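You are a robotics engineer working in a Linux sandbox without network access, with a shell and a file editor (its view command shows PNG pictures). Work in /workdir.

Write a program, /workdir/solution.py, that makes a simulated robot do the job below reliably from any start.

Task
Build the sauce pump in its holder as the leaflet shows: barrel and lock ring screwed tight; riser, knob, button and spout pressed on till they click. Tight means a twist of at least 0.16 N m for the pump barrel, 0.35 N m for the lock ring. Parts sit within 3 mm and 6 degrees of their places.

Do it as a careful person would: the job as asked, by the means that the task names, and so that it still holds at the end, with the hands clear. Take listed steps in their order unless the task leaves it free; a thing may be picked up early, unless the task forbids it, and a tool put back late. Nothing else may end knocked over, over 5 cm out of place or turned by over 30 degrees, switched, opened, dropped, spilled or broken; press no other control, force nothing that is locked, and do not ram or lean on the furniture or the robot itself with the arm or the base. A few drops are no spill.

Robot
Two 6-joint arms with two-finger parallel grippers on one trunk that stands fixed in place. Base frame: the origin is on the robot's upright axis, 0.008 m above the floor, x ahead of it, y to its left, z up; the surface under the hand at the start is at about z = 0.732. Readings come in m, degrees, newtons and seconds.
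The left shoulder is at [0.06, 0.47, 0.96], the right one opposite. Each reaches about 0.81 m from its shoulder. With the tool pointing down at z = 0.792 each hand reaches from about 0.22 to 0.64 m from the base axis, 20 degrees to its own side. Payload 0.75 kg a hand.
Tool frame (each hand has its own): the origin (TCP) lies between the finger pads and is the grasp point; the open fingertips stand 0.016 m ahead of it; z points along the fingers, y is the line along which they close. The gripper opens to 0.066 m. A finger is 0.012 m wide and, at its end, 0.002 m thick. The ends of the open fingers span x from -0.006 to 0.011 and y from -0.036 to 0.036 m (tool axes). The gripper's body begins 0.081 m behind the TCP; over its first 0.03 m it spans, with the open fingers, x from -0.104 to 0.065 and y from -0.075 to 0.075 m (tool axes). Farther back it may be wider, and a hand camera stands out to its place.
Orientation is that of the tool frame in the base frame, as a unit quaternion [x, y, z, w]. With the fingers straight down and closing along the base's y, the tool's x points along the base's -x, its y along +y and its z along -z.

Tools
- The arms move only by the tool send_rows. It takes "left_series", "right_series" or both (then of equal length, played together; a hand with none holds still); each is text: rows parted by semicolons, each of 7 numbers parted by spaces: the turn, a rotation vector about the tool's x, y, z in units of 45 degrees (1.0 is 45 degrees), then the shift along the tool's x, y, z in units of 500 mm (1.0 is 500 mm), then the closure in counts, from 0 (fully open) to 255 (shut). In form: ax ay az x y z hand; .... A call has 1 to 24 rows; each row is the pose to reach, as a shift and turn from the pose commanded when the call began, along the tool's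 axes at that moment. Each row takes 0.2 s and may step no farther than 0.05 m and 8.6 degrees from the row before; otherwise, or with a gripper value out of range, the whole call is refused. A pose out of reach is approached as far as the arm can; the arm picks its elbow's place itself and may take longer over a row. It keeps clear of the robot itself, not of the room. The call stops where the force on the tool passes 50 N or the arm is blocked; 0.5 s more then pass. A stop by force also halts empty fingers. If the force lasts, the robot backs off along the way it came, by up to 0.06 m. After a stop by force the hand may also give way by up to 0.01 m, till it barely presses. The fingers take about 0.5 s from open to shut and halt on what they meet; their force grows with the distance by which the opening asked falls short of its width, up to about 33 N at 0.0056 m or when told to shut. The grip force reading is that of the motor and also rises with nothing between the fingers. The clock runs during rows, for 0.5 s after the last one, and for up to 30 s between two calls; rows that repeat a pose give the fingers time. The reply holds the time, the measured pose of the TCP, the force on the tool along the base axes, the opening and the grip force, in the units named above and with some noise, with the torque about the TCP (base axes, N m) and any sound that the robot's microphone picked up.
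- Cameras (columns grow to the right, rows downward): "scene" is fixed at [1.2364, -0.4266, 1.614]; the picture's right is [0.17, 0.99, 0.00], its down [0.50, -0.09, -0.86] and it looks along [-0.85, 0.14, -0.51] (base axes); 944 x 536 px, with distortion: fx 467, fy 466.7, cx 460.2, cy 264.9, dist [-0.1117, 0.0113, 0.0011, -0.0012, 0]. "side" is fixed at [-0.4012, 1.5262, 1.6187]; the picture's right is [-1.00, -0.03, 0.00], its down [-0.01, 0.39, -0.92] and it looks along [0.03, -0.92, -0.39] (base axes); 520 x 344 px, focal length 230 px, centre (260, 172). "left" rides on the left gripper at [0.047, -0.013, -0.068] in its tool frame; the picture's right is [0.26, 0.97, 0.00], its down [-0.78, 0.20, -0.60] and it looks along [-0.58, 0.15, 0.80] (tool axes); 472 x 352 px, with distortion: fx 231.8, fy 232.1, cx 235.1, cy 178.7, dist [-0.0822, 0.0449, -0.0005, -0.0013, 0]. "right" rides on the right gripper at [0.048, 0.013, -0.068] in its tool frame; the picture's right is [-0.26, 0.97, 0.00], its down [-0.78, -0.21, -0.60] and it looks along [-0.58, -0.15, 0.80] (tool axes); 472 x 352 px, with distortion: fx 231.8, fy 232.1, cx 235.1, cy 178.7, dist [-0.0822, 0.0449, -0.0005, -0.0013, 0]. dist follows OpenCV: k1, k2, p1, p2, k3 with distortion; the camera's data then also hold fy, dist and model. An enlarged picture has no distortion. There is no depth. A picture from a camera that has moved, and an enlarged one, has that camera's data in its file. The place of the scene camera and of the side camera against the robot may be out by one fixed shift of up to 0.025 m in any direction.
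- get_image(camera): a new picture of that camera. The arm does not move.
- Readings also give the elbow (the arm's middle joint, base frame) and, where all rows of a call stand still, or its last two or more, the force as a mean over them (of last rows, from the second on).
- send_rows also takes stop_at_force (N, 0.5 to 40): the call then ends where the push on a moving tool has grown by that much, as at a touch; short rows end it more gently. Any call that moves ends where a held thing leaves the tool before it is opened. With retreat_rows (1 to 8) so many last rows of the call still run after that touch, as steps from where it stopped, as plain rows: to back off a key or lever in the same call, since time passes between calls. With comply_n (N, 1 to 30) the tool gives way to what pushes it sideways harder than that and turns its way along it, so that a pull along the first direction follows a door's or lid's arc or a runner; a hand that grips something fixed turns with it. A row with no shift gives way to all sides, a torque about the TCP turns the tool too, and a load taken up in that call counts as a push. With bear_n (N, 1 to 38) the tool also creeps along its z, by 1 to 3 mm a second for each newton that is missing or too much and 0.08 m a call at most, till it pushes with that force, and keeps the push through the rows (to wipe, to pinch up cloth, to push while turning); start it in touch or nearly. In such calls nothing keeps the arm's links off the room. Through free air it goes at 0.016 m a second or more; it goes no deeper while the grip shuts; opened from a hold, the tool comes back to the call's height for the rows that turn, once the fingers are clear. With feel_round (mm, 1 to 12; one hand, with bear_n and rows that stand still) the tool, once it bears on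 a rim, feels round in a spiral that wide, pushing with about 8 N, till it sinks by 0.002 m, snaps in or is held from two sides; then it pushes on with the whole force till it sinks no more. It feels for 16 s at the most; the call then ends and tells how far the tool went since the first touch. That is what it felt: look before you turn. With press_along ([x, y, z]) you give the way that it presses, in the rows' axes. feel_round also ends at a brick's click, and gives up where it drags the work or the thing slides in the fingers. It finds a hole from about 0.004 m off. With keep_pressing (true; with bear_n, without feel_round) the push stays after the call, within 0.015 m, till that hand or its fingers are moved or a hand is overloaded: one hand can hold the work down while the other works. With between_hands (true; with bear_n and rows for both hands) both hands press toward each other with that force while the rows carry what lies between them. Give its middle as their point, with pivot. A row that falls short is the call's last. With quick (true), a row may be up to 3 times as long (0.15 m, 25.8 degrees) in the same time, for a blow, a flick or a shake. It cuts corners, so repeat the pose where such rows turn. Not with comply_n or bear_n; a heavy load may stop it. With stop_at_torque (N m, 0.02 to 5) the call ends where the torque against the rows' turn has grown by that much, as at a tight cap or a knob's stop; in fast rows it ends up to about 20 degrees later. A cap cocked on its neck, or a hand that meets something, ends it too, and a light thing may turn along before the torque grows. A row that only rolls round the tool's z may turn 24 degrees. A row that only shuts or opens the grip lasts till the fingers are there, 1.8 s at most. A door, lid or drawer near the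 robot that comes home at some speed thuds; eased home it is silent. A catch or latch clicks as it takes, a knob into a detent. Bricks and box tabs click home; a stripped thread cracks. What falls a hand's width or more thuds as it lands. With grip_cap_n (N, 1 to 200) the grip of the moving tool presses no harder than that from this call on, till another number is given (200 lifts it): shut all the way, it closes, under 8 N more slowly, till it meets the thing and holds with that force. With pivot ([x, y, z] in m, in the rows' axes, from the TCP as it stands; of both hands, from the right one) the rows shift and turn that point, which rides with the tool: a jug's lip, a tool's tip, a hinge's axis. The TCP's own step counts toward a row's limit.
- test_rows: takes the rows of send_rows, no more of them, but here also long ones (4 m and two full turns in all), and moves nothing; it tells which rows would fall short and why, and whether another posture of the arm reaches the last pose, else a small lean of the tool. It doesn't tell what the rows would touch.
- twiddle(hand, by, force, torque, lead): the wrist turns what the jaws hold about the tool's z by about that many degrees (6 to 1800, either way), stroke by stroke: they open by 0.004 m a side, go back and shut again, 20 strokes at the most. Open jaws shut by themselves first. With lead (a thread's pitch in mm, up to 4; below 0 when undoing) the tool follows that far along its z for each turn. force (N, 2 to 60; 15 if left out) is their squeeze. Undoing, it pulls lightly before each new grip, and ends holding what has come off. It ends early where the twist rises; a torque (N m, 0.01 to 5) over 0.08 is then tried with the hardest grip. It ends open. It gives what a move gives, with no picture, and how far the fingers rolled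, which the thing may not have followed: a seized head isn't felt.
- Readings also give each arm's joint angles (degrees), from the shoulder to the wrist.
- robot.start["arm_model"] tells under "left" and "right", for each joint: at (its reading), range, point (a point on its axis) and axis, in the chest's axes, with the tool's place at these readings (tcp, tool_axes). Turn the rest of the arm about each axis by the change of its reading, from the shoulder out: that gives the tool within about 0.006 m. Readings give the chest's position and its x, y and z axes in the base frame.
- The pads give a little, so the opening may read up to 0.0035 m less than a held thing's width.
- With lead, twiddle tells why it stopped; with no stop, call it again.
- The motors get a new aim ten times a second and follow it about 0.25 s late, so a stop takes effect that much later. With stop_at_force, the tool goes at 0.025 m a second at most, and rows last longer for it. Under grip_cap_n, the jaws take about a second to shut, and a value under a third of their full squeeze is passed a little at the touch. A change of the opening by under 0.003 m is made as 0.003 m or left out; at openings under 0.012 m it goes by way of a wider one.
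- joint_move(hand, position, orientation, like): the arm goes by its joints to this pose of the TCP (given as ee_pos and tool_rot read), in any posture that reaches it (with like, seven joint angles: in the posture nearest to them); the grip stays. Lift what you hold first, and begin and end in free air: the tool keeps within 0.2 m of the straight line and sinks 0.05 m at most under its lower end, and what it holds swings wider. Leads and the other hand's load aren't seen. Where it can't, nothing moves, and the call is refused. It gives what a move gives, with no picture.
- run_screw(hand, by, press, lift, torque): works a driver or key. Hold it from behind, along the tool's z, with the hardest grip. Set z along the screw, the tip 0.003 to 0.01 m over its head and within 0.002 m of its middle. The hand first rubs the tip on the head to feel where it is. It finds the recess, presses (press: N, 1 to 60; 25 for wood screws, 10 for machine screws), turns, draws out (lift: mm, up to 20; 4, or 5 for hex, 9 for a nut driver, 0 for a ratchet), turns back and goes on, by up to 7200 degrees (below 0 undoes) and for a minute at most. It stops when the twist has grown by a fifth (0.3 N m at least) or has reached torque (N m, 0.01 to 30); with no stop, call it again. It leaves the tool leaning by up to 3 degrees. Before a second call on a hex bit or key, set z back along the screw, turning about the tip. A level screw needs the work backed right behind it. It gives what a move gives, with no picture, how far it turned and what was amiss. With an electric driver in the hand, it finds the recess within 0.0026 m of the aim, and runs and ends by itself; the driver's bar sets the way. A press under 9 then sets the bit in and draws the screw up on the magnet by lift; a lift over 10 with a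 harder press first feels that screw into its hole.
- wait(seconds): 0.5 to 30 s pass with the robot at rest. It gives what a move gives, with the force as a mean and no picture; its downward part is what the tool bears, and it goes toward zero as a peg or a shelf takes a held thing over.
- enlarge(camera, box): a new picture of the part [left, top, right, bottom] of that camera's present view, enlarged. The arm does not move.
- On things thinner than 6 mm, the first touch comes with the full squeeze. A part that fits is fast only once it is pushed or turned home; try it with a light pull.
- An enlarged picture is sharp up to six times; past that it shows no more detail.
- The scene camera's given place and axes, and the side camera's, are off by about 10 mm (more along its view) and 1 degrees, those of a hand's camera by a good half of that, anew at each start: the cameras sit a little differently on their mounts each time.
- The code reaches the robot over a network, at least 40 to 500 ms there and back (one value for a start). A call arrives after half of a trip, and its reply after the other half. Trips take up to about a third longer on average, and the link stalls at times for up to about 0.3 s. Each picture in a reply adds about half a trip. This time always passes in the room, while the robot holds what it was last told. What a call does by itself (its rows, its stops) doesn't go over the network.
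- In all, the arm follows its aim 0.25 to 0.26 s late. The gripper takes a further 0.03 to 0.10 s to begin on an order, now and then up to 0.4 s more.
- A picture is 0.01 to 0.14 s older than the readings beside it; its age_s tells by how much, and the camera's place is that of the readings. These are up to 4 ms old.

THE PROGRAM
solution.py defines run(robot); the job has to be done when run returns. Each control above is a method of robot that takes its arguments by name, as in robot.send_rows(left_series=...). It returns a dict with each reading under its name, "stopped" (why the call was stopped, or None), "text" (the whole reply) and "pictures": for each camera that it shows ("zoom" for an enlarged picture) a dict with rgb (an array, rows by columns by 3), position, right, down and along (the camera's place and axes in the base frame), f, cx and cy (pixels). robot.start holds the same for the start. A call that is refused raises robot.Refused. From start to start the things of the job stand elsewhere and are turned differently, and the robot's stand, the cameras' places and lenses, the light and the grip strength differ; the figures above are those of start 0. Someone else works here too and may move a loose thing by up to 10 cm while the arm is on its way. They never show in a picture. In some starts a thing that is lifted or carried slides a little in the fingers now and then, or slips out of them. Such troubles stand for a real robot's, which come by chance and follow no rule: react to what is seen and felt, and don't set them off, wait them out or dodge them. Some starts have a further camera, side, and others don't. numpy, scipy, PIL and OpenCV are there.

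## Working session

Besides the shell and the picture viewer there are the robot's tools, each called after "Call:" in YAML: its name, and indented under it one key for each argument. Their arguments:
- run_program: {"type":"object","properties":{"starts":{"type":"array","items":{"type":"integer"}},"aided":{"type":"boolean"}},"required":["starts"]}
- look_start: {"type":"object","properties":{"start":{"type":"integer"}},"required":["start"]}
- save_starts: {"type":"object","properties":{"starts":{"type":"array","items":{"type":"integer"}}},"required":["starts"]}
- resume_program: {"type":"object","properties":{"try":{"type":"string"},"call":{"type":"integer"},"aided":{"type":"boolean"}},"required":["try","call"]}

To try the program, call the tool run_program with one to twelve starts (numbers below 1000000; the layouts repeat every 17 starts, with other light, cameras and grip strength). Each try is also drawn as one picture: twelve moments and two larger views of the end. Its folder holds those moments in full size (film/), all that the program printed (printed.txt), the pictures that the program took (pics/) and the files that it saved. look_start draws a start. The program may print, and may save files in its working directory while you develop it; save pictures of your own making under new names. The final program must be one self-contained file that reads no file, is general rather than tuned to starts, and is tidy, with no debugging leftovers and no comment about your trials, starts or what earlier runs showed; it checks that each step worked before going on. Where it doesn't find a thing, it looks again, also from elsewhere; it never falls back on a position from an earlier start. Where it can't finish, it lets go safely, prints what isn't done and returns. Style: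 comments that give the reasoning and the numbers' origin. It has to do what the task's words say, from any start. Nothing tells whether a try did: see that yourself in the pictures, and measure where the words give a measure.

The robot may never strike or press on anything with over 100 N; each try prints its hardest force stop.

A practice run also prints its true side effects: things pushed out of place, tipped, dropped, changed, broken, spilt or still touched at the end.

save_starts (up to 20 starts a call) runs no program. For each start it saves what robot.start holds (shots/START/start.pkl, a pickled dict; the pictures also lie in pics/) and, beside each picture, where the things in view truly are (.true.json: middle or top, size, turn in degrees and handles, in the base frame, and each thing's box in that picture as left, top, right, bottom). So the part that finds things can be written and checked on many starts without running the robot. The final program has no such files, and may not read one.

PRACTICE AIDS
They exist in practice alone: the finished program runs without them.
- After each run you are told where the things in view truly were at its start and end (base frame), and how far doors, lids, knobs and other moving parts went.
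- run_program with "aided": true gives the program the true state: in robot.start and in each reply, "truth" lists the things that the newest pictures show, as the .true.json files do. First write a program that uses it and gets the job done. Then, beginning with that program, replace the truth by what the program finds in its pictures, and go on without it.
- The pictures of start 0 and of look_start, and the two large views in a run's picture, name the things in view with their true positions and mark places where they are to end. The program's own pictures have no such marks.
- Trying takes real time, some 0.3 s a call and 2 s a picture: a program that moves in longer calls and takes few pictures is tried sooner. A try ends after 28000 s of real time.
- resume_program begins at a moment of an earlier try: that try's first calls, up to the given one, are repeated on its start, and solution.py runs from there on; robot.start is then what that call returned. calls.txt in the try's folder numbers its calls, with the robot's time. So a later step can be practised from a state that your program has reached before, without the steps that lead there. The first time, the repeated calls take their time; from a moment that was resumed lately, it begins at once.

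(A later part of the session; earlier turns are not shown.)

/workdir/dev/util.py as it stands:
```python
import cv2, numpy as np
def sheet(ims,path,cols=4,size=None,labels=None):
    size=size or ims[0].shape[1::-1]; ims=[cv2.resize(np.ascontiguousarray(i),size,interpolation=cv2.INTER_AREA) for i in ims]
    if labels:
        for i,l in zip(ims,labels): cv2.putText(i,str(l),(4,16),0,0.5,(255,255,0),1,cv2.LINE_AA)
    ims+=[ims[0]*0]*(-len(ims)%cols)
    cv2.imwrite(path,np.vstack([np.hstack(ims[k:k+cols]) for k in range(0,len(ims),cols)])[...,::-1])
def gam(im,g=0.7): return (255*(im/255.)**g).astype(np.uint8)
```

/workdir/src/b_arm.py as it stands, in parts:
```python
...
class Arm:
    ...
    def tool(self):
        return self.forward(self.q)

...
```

View /workdir/tmp/m0.png

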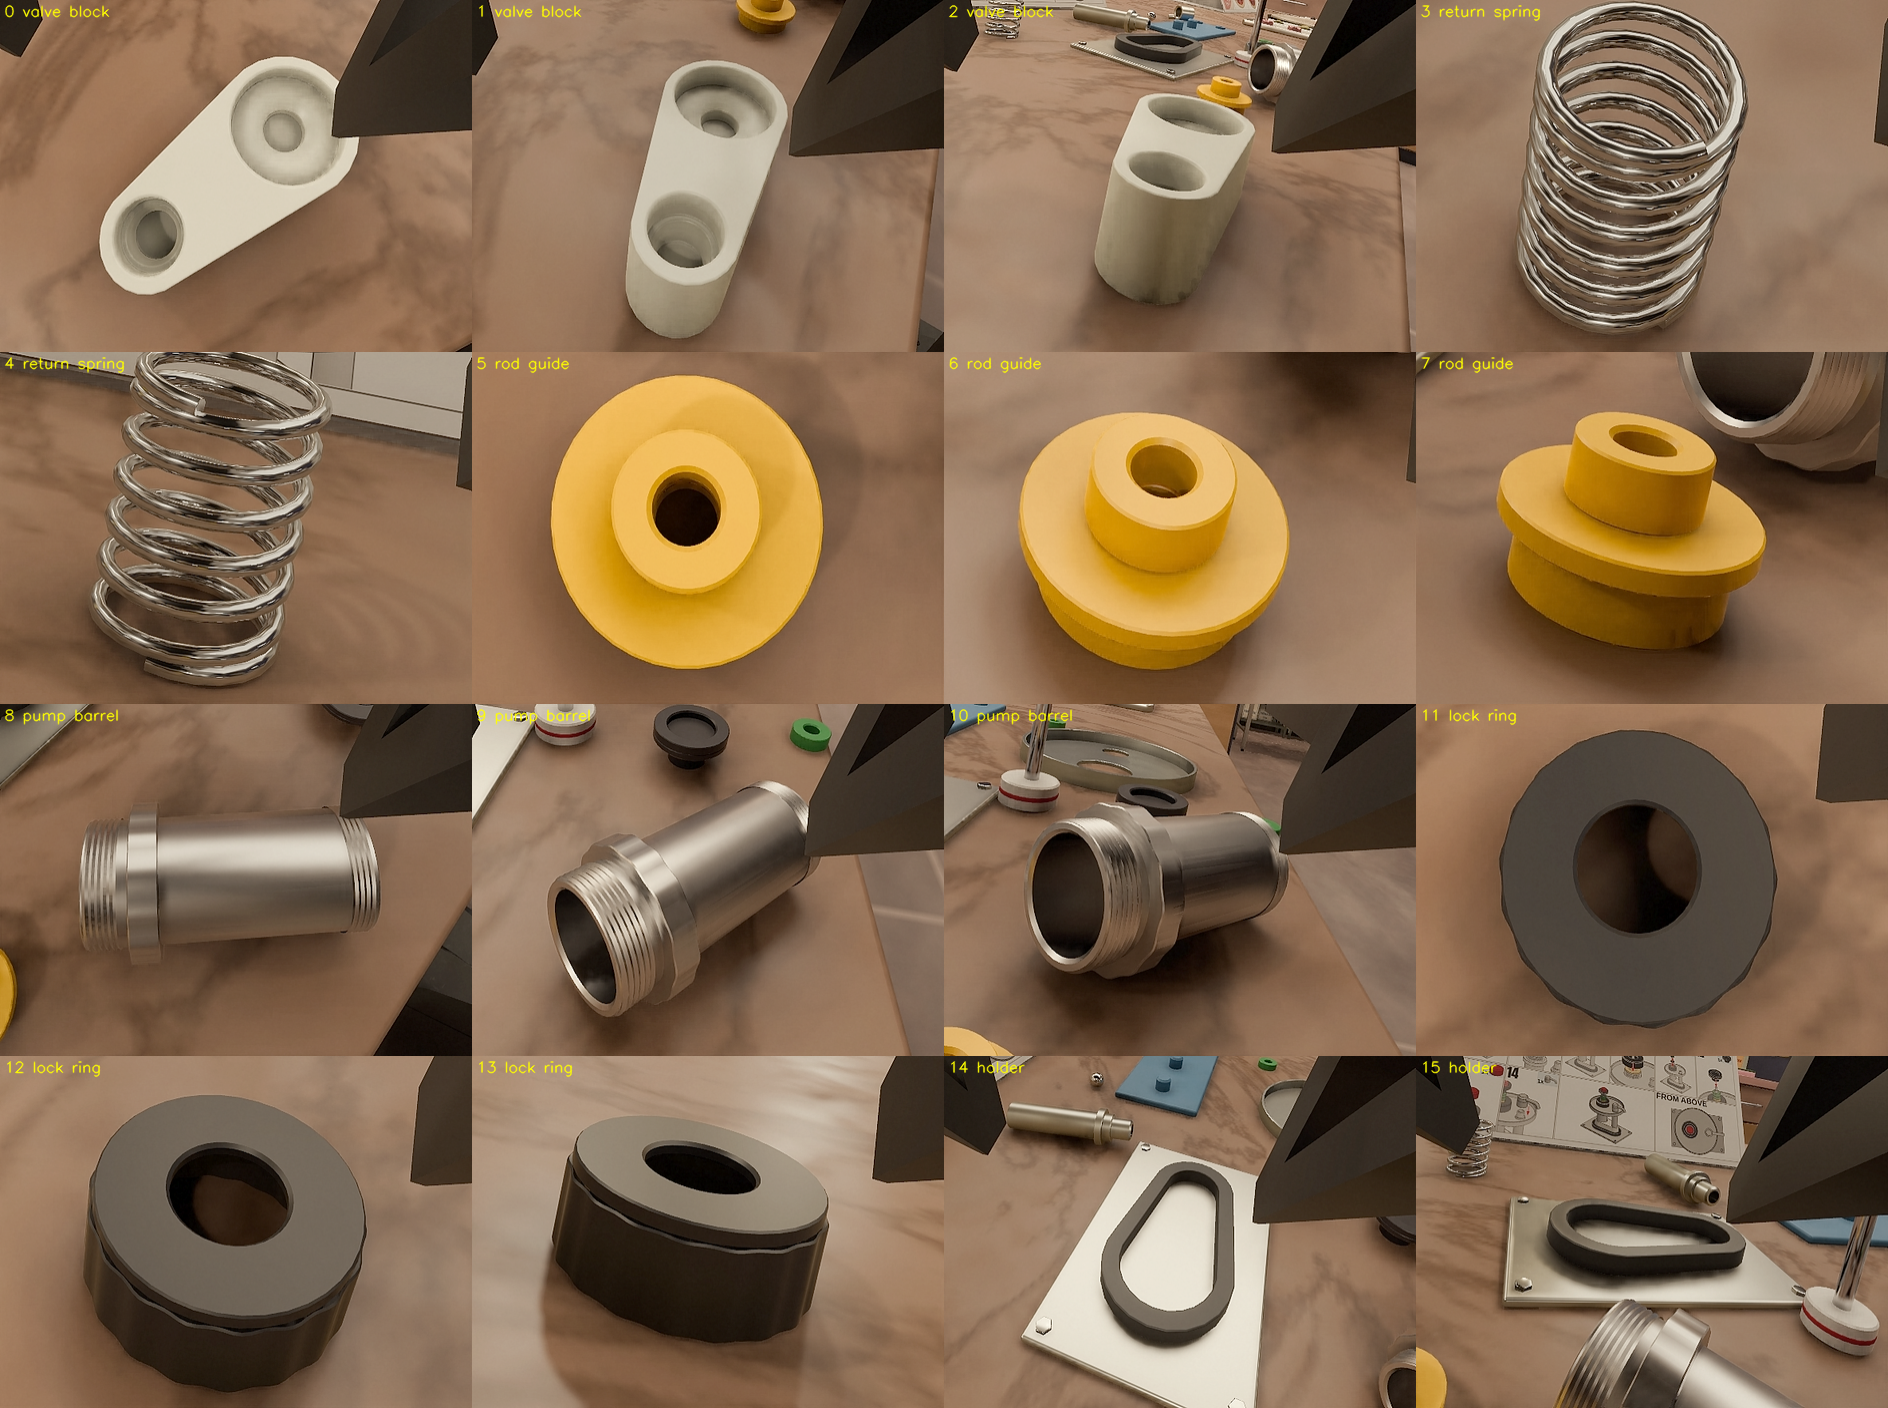

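View /workdir/tmp/m1.png

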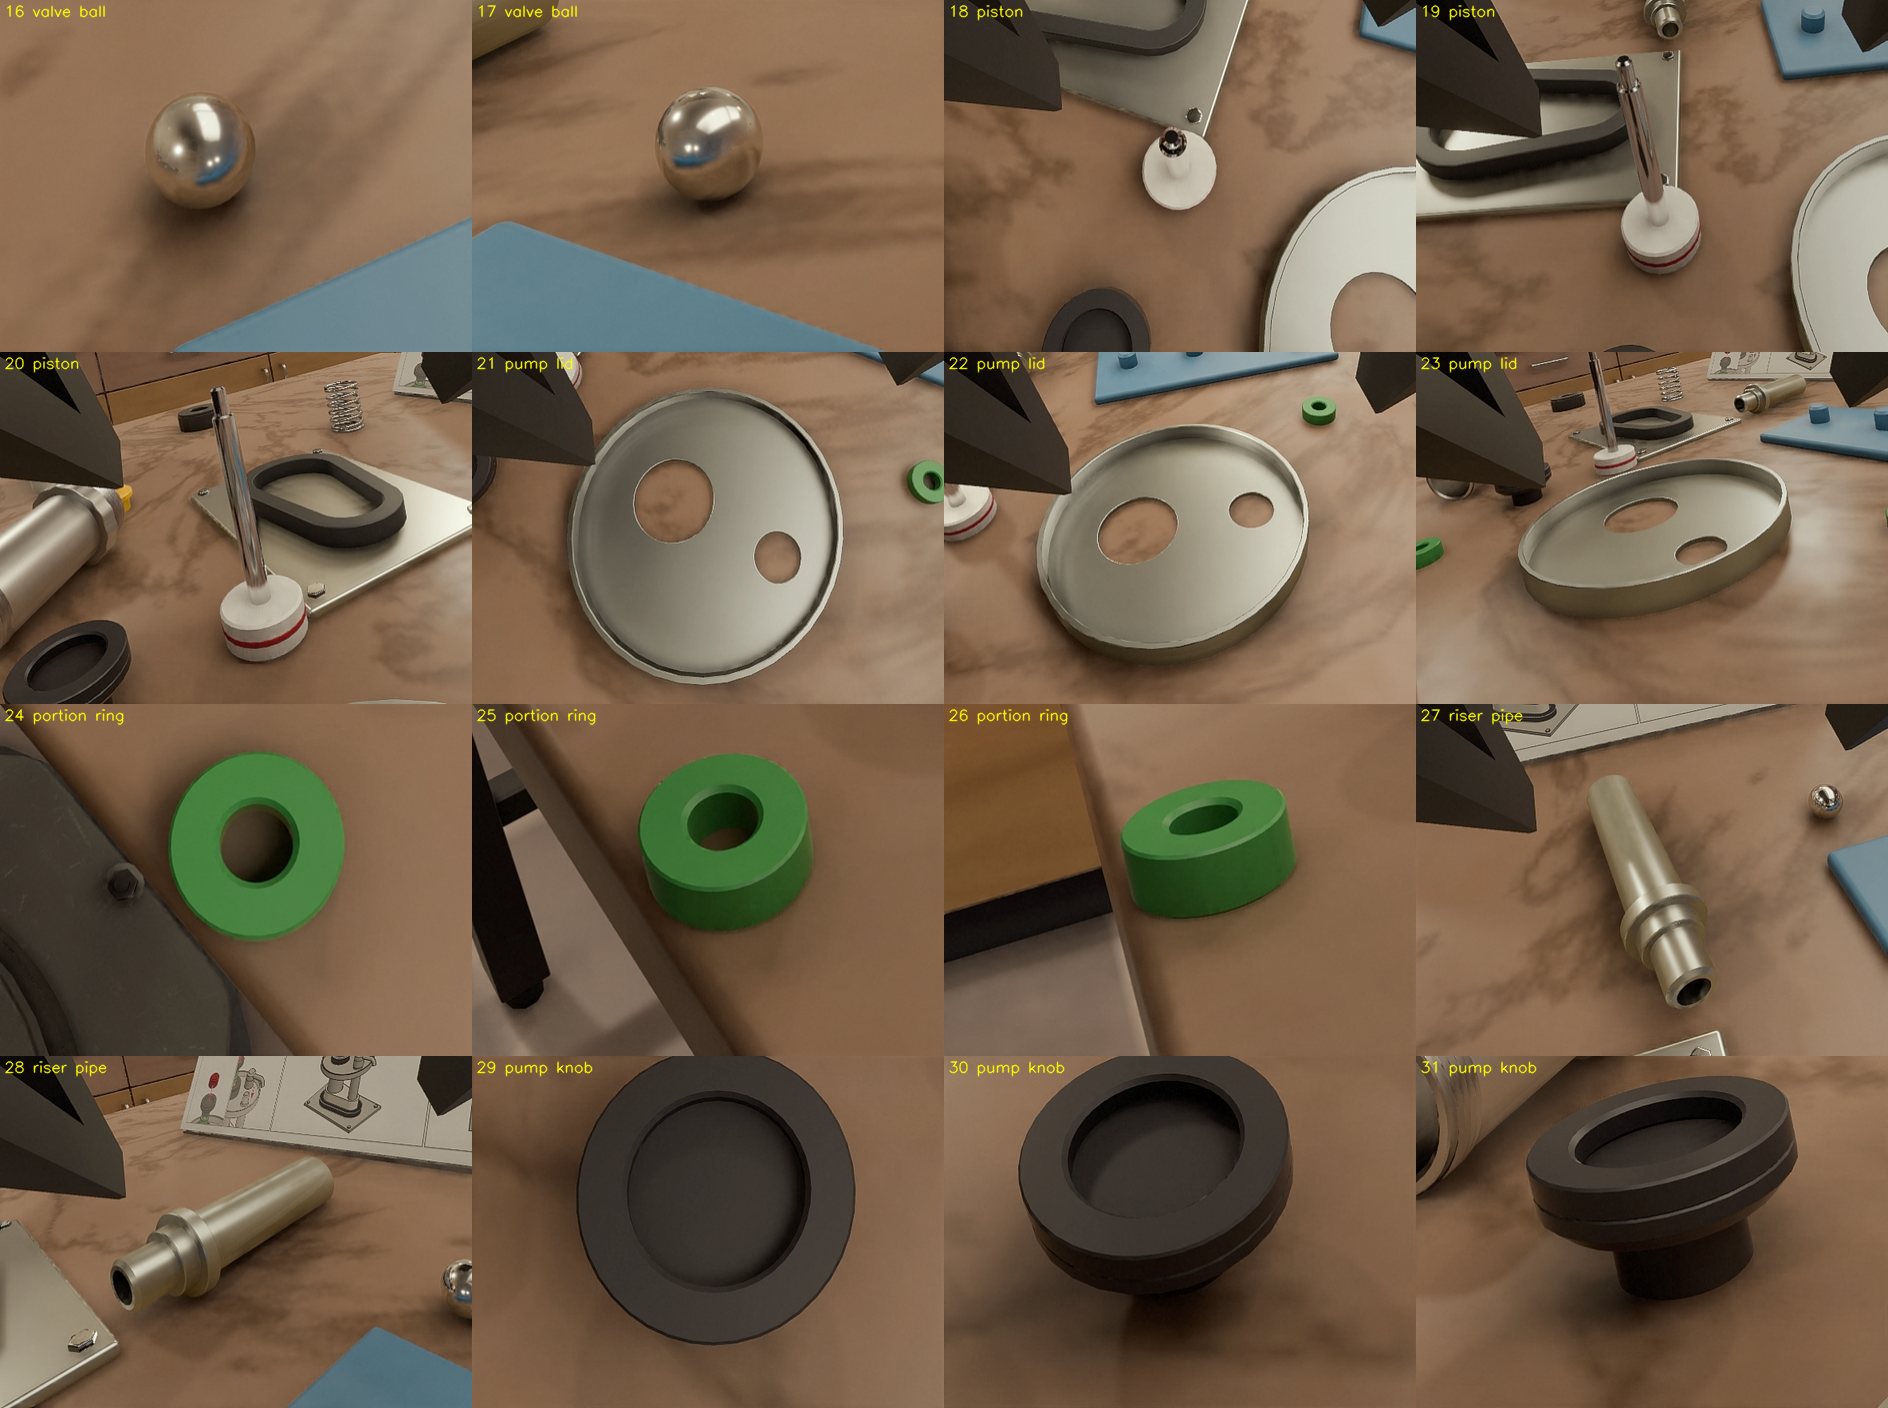

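View /workdir/tmp/m2.png

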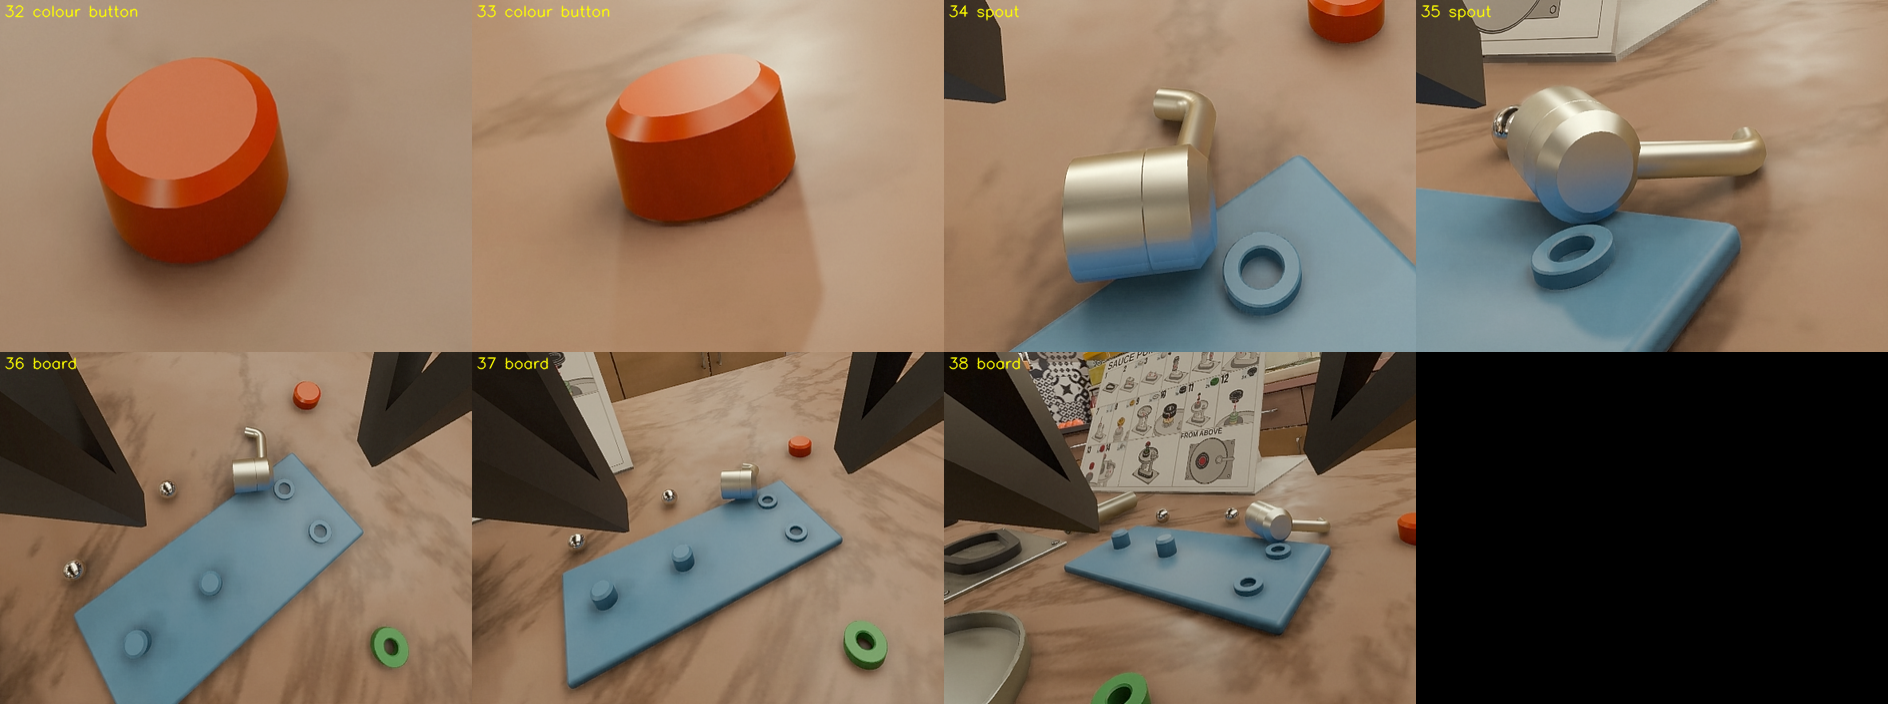

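View /workdir/tmp/g.png

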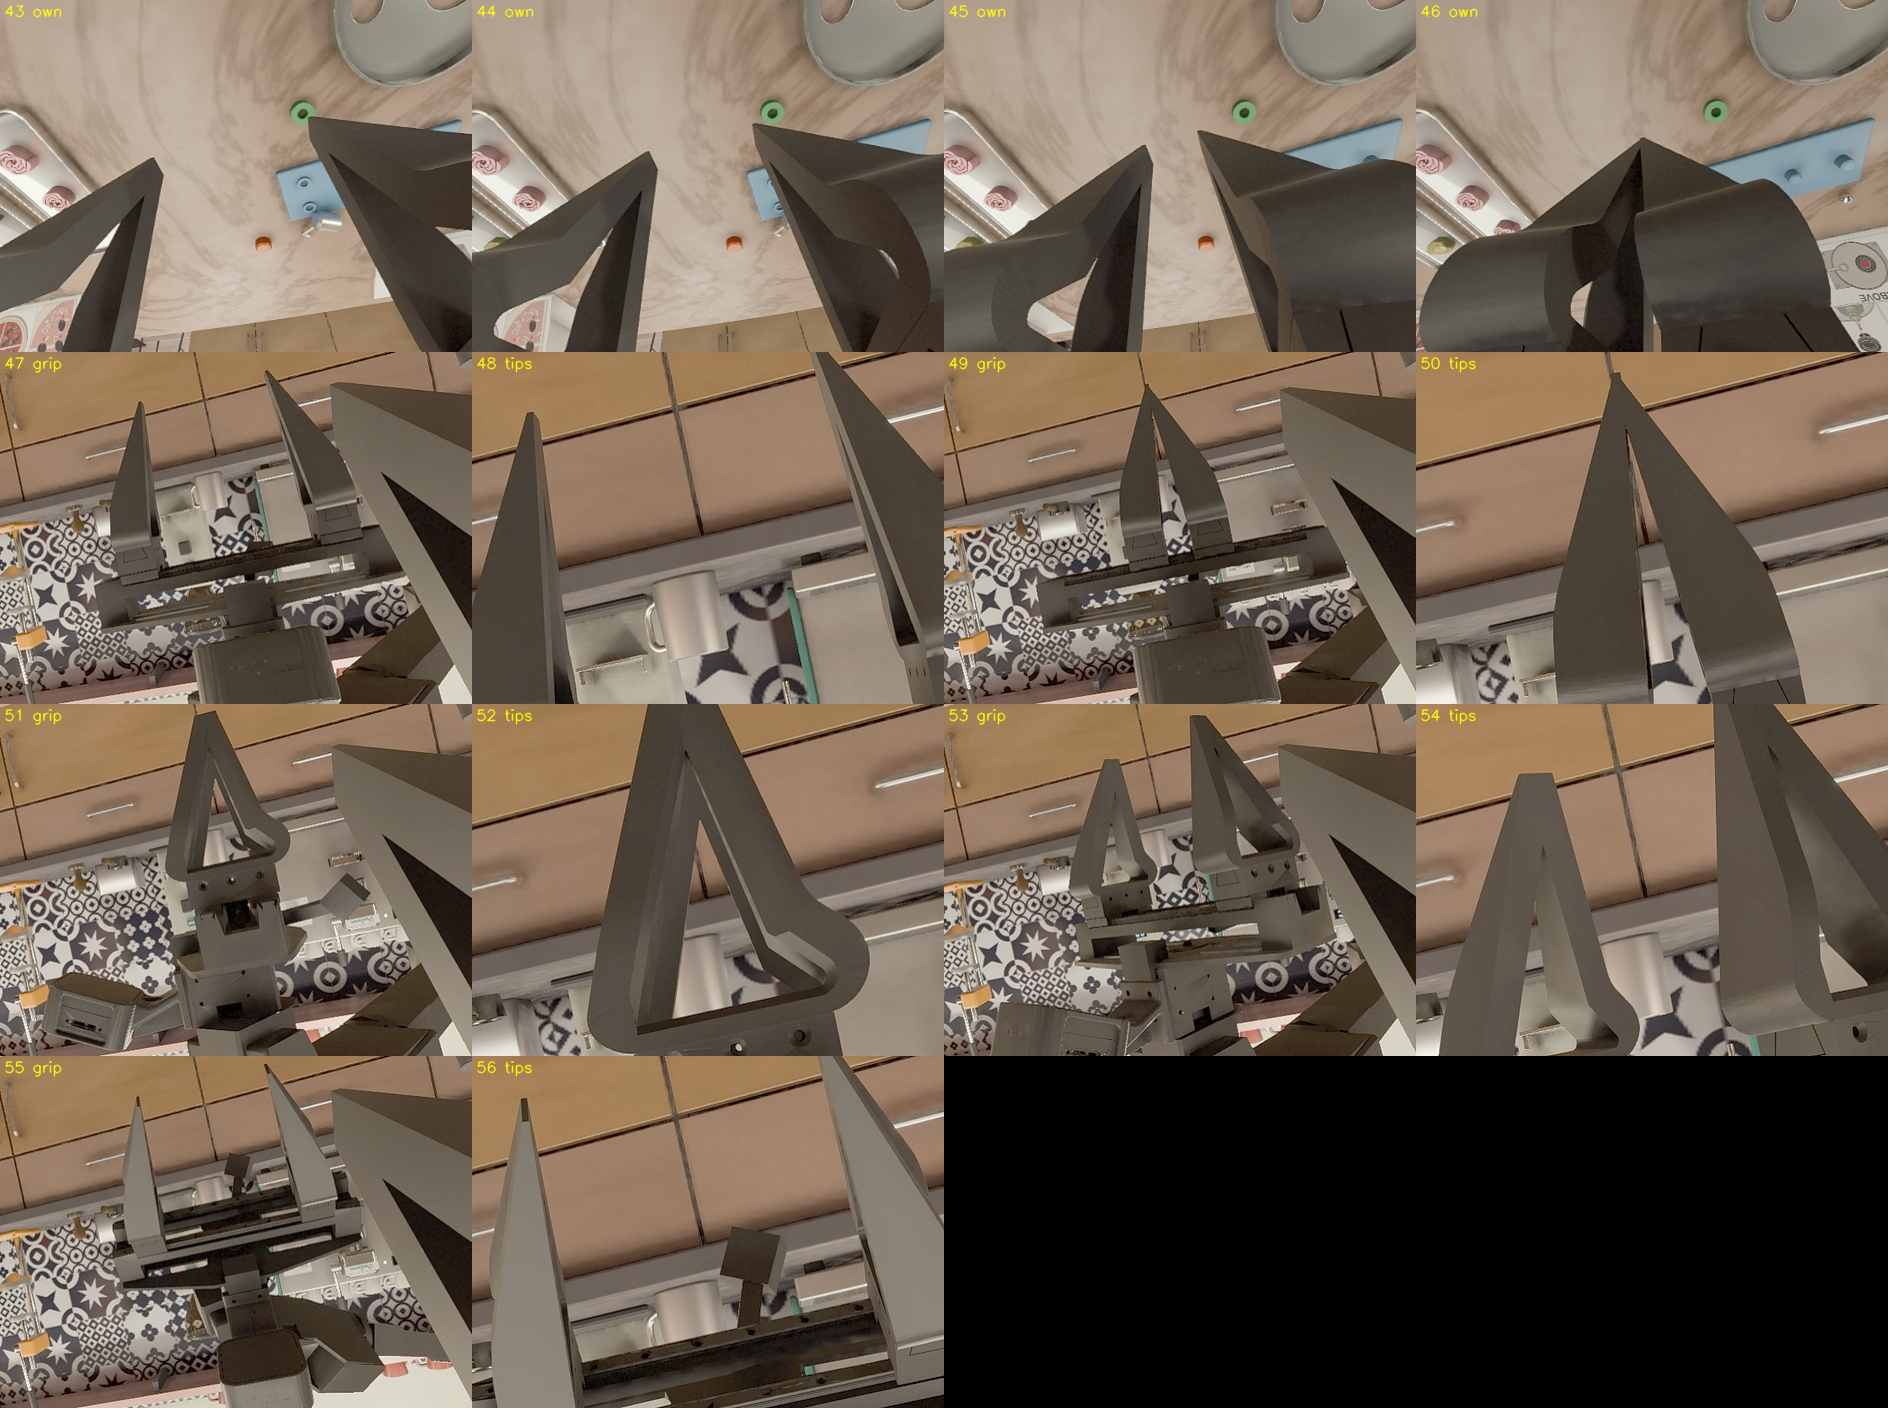

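```bash
cd /workdir && ls -la . src dev runs && cat src/a_geometry.py src/b_arm.py
```

```text
.:
total 68
drwxr-xr-x 10 agent agent  4096 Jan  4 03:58 .
drwxr-xr-x 22 root  root   4096 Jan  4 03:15 ..
drwx------  3 agent agent  4096 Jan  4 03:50 .config
drwxr-xr-x  3 agent agent  4096 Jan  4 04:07 dev
drwxr-xr-x  2 agent agent  4096 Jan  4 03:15 pics
drwxr-xr-x 11 agent agent  4096 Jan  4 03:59 runs
drwxr-xr-x 19 agent agent  4096 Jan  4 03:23 shots
-rw-r--r--  1 agent agent 21774 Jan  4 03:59 solution.py
drwxr-xr-x  2 agent agent  4096 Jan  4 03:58 src
drwxr-xr-x  3 agent agent  4096 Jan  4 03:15 start0
drwxr-xr-x  2 agent agent  4096 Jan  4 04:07 tmp

dev:
total 72
drwxr-xr-x  3 agent agent  4096 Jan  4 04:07 .
drwxr-xr-x 10 agent agent  4096 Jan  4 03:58 ..
drwxr-xr-x  2 agent agent  4096 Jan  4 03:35 __pycache__
-rw-r--r--  1 agent agent  3050 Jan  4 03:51 ba0.py
-rw-r--r--  1 agent agent  2381 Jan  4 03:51 ba1.py
-rw-r--r--  1 agent agent  4058 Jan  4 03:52 ba2.py
-rw-r--r--  1 agent agent  2998 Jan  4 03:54 ba3.py
-rw-r--r--  1 agent agent   429 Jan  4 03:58 build.py
-rw-r--r--  1 agent agent  3319 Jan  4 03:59 exp_model.py
-rw-r--r--  1 agent agent  2703 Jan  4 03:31 kin.py
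-rw-r--r--  1 agent agent  1349 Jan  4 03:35 mv.py
-rw-r--r--  1 agent agent  1160 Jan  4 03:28 rec.py
-rw-r--r--  1 agent agent 18388 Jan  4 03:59 sol.py
-rw-r--r--  1 agent agent   514 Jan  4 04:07 util.py

runs:
total 44
drwxr-xr-x 11 agent agent 4096 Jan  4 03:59 .
drwxr-xr-x 10 agent agent 4096 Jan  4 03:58 ..
drwxr-xr-x  3 agent agent 4096 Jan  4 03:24 002_start5
drwxr-xr-x  4 agent agent 4096 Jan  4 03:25 003_start0
drwxr-xr-x  4 agent agent 4096 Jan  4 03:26 004_start0
drwxr-xr-x  4 agent agent 4096 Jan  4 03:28 005_start0
drwxr-xr-x  4 agent agent 4096 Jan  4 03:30 006_start0
drwxr-xr-x  4 agent agent 4096 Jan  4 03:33 007_start0
drwxr-xr-x  4 agent agent 4096 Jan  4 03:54 008_start0
drwxr-xr-x  4 agent agent 4096 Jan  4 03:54 008_start4
drwxr-xr-x  4 agent agent 4096 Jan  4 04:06 009_start0

src:
total 36
drwxr-xr-x  2 agent agent 4096 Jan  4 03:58 .
drwxr-xr-x 10 agent agent 4096 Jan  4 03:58 ..
-rw-r--r--  1 agent agent 2290 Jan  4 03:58 a_geometry.py
-rw-r--r--  1 agent agent 8879 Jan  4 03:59 b_arm.py
-rw-r--r--  1 agent agent 2344 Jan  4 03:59 c_view.py
-rw-r--r--  1 agent agent 4875 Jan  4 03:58 d_calibrate.py
import cv2
import numpy as np
from scipy.spatial.distance import cdist
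from scipy.spatial.transform import Rotation

# Lengths are in metres and poses are 4 x 4 matrices in the base frame, unless a name says otherwise.
MM = 0.001
UP = np.array([0.0, 0.0, 1.0])


class Trouble(Exception):
    """A step did not work out."""


# ---------------------------------------------------------------- geometry

def rot(vector):
    return cv2.Rodrigues(np.asarray(vector, float))[0]


def rotvec(matrix):
    return Rotation.from_matrix(matrix).as_rotvec()


def rot_x(degrees):
    return rot([np.radians(degrees), 0, 0])


def rot_y(degrees):
    return rot([0, np.radians(degrees), 0])


def rot_z(degrees):
    return rot([0, 0, np.radians(degrees)])


def pose(rotation=np.eye(3), position=(0, 0, 0)):
    result = np.eye(4)
    result[:3, :3], result[:3, 3] = rotation, position
    return result


def inverse(frame):
    return pose(frame[:3, :3].T, -frame[:3, :3].T @ frame[:3, 3])


def apply(frame, points):
    return np.asarray(points) @ frame[:3, :3].T + frame[:3, 3]


def shifted(frame, shift):
    return pose(frame[:3, :3], frame[:3, 3] + shift)


def turned(frame, rotation, about):
    return pose(rotation @ frame[:3, :3], about + rotation @ (frame[:3, 3] - about))


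def unit(vectors):
    return vectors / np.maximum(np.linalg.norm(vectors, axis=-1, keepdims=True), 1e-12)


def length(vector):
    return float(np.linalg.norm(vector))


def angle_between(a, b):
    return float(np.degrees(np.arctan2(length(np.cross(a, b)), np.dot(a, b))))


def bearing(vector):
    return float(np.degrees(np.arctan2(vector[1], vector[0])))


def wrap(degrees):
    return (degrees + 180) % 360 - 180


def between(start, end, share):
    turn = rotvec(start[:3, :3].T @ end[:3, :3])
    return pose(start[:3, :3] @ rot(turn * share), start[:3, 3] + share * (end[:3, 3] - start[:3, 3]))


def distance(a, b):
    """Metres and degrees between two poses."""
    return length(a[:3, 3] - b[:3, 3]), np.degrees(length(rotvec(a[:3, :3].T @ b[:3, :3])))


def tool_pose(position, heading, lean, roll=0):
    """Fingers pointing down, then leant so that their tips point toward the heading."""
    return pose(rot_z(heading) @ rot_y(-lean) @ np.diag([-1.0, 1.0, -1.0]) @ rot_z(roll), position)


# ---------------------------------------------------------------- arms

# Link lengths and joint ranges as in robot.start["arm_model"], whose third joint is a dummy.
JOINTS = [0, 1, 3, 4, 5, 6]
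UPPER_ARM = np.array([0.06, 0.0, 0.30])
FOREARM, HAND = 0.30, 0.1997
# The ranges are narrowed to stay clear of the stretched elbow and the straight wrist.
LOWEST = np.radians([-120, -70, 24, -110, 14, -171])
HIGHEST = np.radians([120, 68, 165, 110, 122, 171])
FULL_GAP = 0.066


class Arm:
    """One arm. Poses and joints given to it are true ones: its calibration turns them into the motors' terms."""

    def __init__(self, robot, name):
        self.robot, self.name = robot, name
        self.side = 1 if name == "left" else -1
        self.shoulder = np.array([0.06, 0.47 * self.side, 0.96])
        self.offset = np.zeros(6)
        self.closure = 0
        self.read(robot.start)
        self.aim = self.motors.copy()
        self.given_mount = inverse(self.forward(self.motors)) @ given_place(robot.start["pictures"][name])
        self.mount = self.given_mount

    def chain(self, q):
        """The tool's pose, and a point on each joint's axis and its direction. The left arm mirrors the right."""
        s = -self.side
        r = rot([0, 0, s * q[0]])
        axes = [s * UP, r[:, 1], r[:, 1]]
        r = r @ rot([0, q[1], 0])
        elbow = self.shoulder + r @ UPPER_ARM
        r = r @ rot([0, q[2] - np.pi / 2, 0])
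        wrist = elbow + FOREARM * r[:, 0]
        axes.append(s * r[:, 0])
        r = r @ rot([s * q[3], 0, 0])
        axes.append(r[:, 1])
        r = r @ rot([0, q[4], 0])
        axes.append(s * r[:, 0])
        r = r @ rot([s * q[5], 0, 0])
        tool = pose(np.column_stack([-r[:, 2], r[:, 1], r[:, 0]]), wrist + HAND * r[:, 0])
        return tool, np.array([self.shoulder, self.shoulder, elbow, wrist, wrist, wrist]), np.array(axes)

    def forward(self, q):
        return self.chain(q)[0]

    def solve(self, tools):
        """Joints (elbow up, wrist bent down) for one pose or a stack of them, and whether they are in range."""
        tools = np.asarray(tools)
        reach = tools[..., :3, 3] - HAND * tools[..., :3, 2] - self.shoulder
        heading = np.arctan2(reach[..., 1], reach[..., 0])
        out, span = np.hypot(reach[..., 0], reach[..., 1]), np.linalg.norm(reach, axis=-1)
        upper, crank = length(UPPER_ARM), np.arctan2(UPPER_ARM[0], UPPER_ARM[2])
        bend = np.arccos(np.clip((span ** 2 - upper ** 2 - FOREARM ** 2) / (2 * upper * FOREARM), -1, 1))
        rise = np.arctan2(FOREARM * np.sin(bend), upper + FOREARM * np.cos(bend))
        q1, q2 = np.arctan2(out, reach[..., 2]) - rise - crank, bend + crank
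        pitch = q1 + q2 - np.pi / 2
        along = np.stack([np.cos(heading) * np.cos(pitch), np.sin(heading) * np.cos(pitch), -np.sin(pitch)], -1)
        across = np.stack([-np.sin(heading), np.cos(heading), 0 * heading], -1)
        normal = np.cross(along, across)
        x, y, z = (tools[..., :3, k] for k in range(3))
        q3 = np.arctan2((z * across).sum(-1), -(z * normal).sum(-1))
        q4 = np.arccos(np.clip((z * along).sum(-1), -1, 1))
        q5 = np.arctan2((y * along).sum(-1), -(x * along).sum(-1))
        s = -self.side
        q = np.stack([s * heading, q1, q2, s * q3, q4, s * q5], -1)
        return q, np.all((q > LOWEST) & (q < HIGHEST), axis=-1)

    def reaches(self, tools):
        return bool(np.all(self.solve(tools)[1]))

    @property
    def q(self):
        return self.motors + self.offset

    @property
    def tool(self):
        return self.forward(self.q)

    def read(self, reply):
        """Take in a reply. The joints read to 0.1 degrees only, so the TCP's place (0.1 mm) sharpens them."""
        self.reply = reply
        coarse = np.radians(np.array(reply[self.name + "_joint angles"])[JOINTS])
        tool, points, axes = self.chain(coarse)
        lever = np.cross(axes, tool[:3, 3] - points).T
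        miss = np.array(reply[self.name + "_ee_pos"]) - tool[:3, 3]
        self.motors = coarse + lever.T @ np.linalg.solve(lever @ lever.T + 0.02 * np.eye(3), miss)
        self.gap = reply[self.name + "_finger_gap"]
        self.force = np.array(reply[self.name + "_ft_force"])

    def friction(self, q):
        """How far each joint stays beyond its aim when it turns forward and when it turns backward.

        Measured on both arms. The shoulder's lag grows with the wrist's distance, that is with its load.
        """
        reach = UPPER_ARM[0] * np.cos(q[1]) + UPPER_ARM[2] * np.sin(q[1]) + FOREARM * np.sin(q[1] + q[2])
        load = 17 * reach - 1.2
        return (np.radians([-0.18, 0.07 * load - 0.3, 0.0, -0.22, -0.2, -0.28]),
                np.radians([0.16, 0.21 * load + 0.9, 0.8, 0.2, 0.25, 0.2]))

    def aims_for(self, path):
        """Aims that make the joints pass through path: each leads its joint by the friction in that direction."""
        aims, aim, last = [], self.aim, self.motors
        for q in np.asarray(path) - self.offset:
            forward, backward = self.friction(q)
            moving = np.abs(q - last) > np.radians(0.03)
            aim = np.where(moving, q - np.where(q > last, forward, backward), aim)
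            last = np.where(moving, q, last)
            aims.append(aim)
        return aims

    def send(self, aims, **options):
        """Play aims as rows, split so that no row steps too far. Returns why the call stopped, or None."""
        rows, last = [], self.aim
        for aim in aims:
            shift, turn = distance(self.forward(last), self.forward(aim))
            pieces = int(max(shift / 0.046, turn / 8.0)) + 1
            rows += [last + (aim - last) * (k + 1) / pieces for k in range(pieces)]
            last = aim
        for first in range(0, len(rows), 24):
            origin, text = inverse(self.forward(self.aim)), []
            for aim in rows[first:first + 24]:
                step = origin @ self.forward(aim)
                numbers = np.r_[np.degrees(rotvec(step[:3, :3])) / 45, step[:3, 3] / 0.5]
                text.append(" ".join(f"{n:.5f}" for n in numbers) + f" {self.closure}")
            self.aim = aim
            self.read(self.robot.send_rows(**{self.name + "_series": ";".join(text)}, **options))
            if self.reply["stopped"]:
                self.aim = self.motors - np.mean(self.friction(self.motors), axis=0)
                return self.reply["stopped"]
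        return None

    def follow(self, path, **options):
        """Go through a list of joint postures in free air."""
        stopped = self.send(self.aims_for(path), **options)
        # A free joint lies within its friction band, which keeps the idea of the aim from drifting.
        forward, backward = self.friction(self.motors)
        slack = np.radians(0.15)
        self.aim = np.clip(self.aim, self.motors - backward - slack, self.motors - forward + slack)
        return stopped

    def line(self, start, goal, step=0.03):
        shift, turn = distance(start, goal)
        count = int(max(shift / step, turn / 7)) + 1
        return self.solve([between(start, goal, (k + 1) / count) for k in range(count)])[0]

    def arc(self, start, goal, step=0.04):
        """Postures from start to goal with all joints turning evenly, which never leaves their ranges."""
        coarse = [self.forward(start + (goal - start) * k / 8) for k in range(9)]
        shift, turn = np.max([distance(a, b) for a, b in zip(coarse, coarse[1:])], axis=0) * 8
        count = int(max(shift / step, turn / 7.5)) + 1
        return np.array([start + (goal - start) * (k + 1) / count for k in range(count)])

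    def move(self, goal, step=0.03, **options):
        return self.follow(self.line(self.tool, goal, step), **options)

    def swing(self, goal):
        return self.follow(self.arc(self.q, self.solve(goal)[0]))

    def set_gap(self, gap, **options):
        self.closure = int(round(255 * (1 - np.clip(gap / FULL_GAP, 0, 1))))
        self.send([self.aim], **options)

    def picture(self):
        return View(self.robot.get_image(camera=self.name)["pictures"][self.name], self)

    def close_up(self, points, margin=1.15):
        """An enlarged picture that just holds these points, or a plain one if they are spread widely."""
        plain = View(self.robot.start["pictures"][self.name], self, self.motors)
        pixels, size = plain.project(points), np.array(plain.rgb.shape[1::-1])
        low, high = np.clip(pixels.min(0), 0, size), np.clip(pixels.max(0), 0, size)
        half = size / 2 * max(margin * np.max((high - low) / size), 1 / 6)
        if half[0] > 0.42 * size[0]:
            return self.picture()
        middle = np.clip((low + high) / 2, half, size - half)
        box = [int(round(n)) for n in np.r_[middle - half, middle + half]]
        return View(self.robot.enlarge(camera=self.name, box=box)["pictures"]["zoom"], self)
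```

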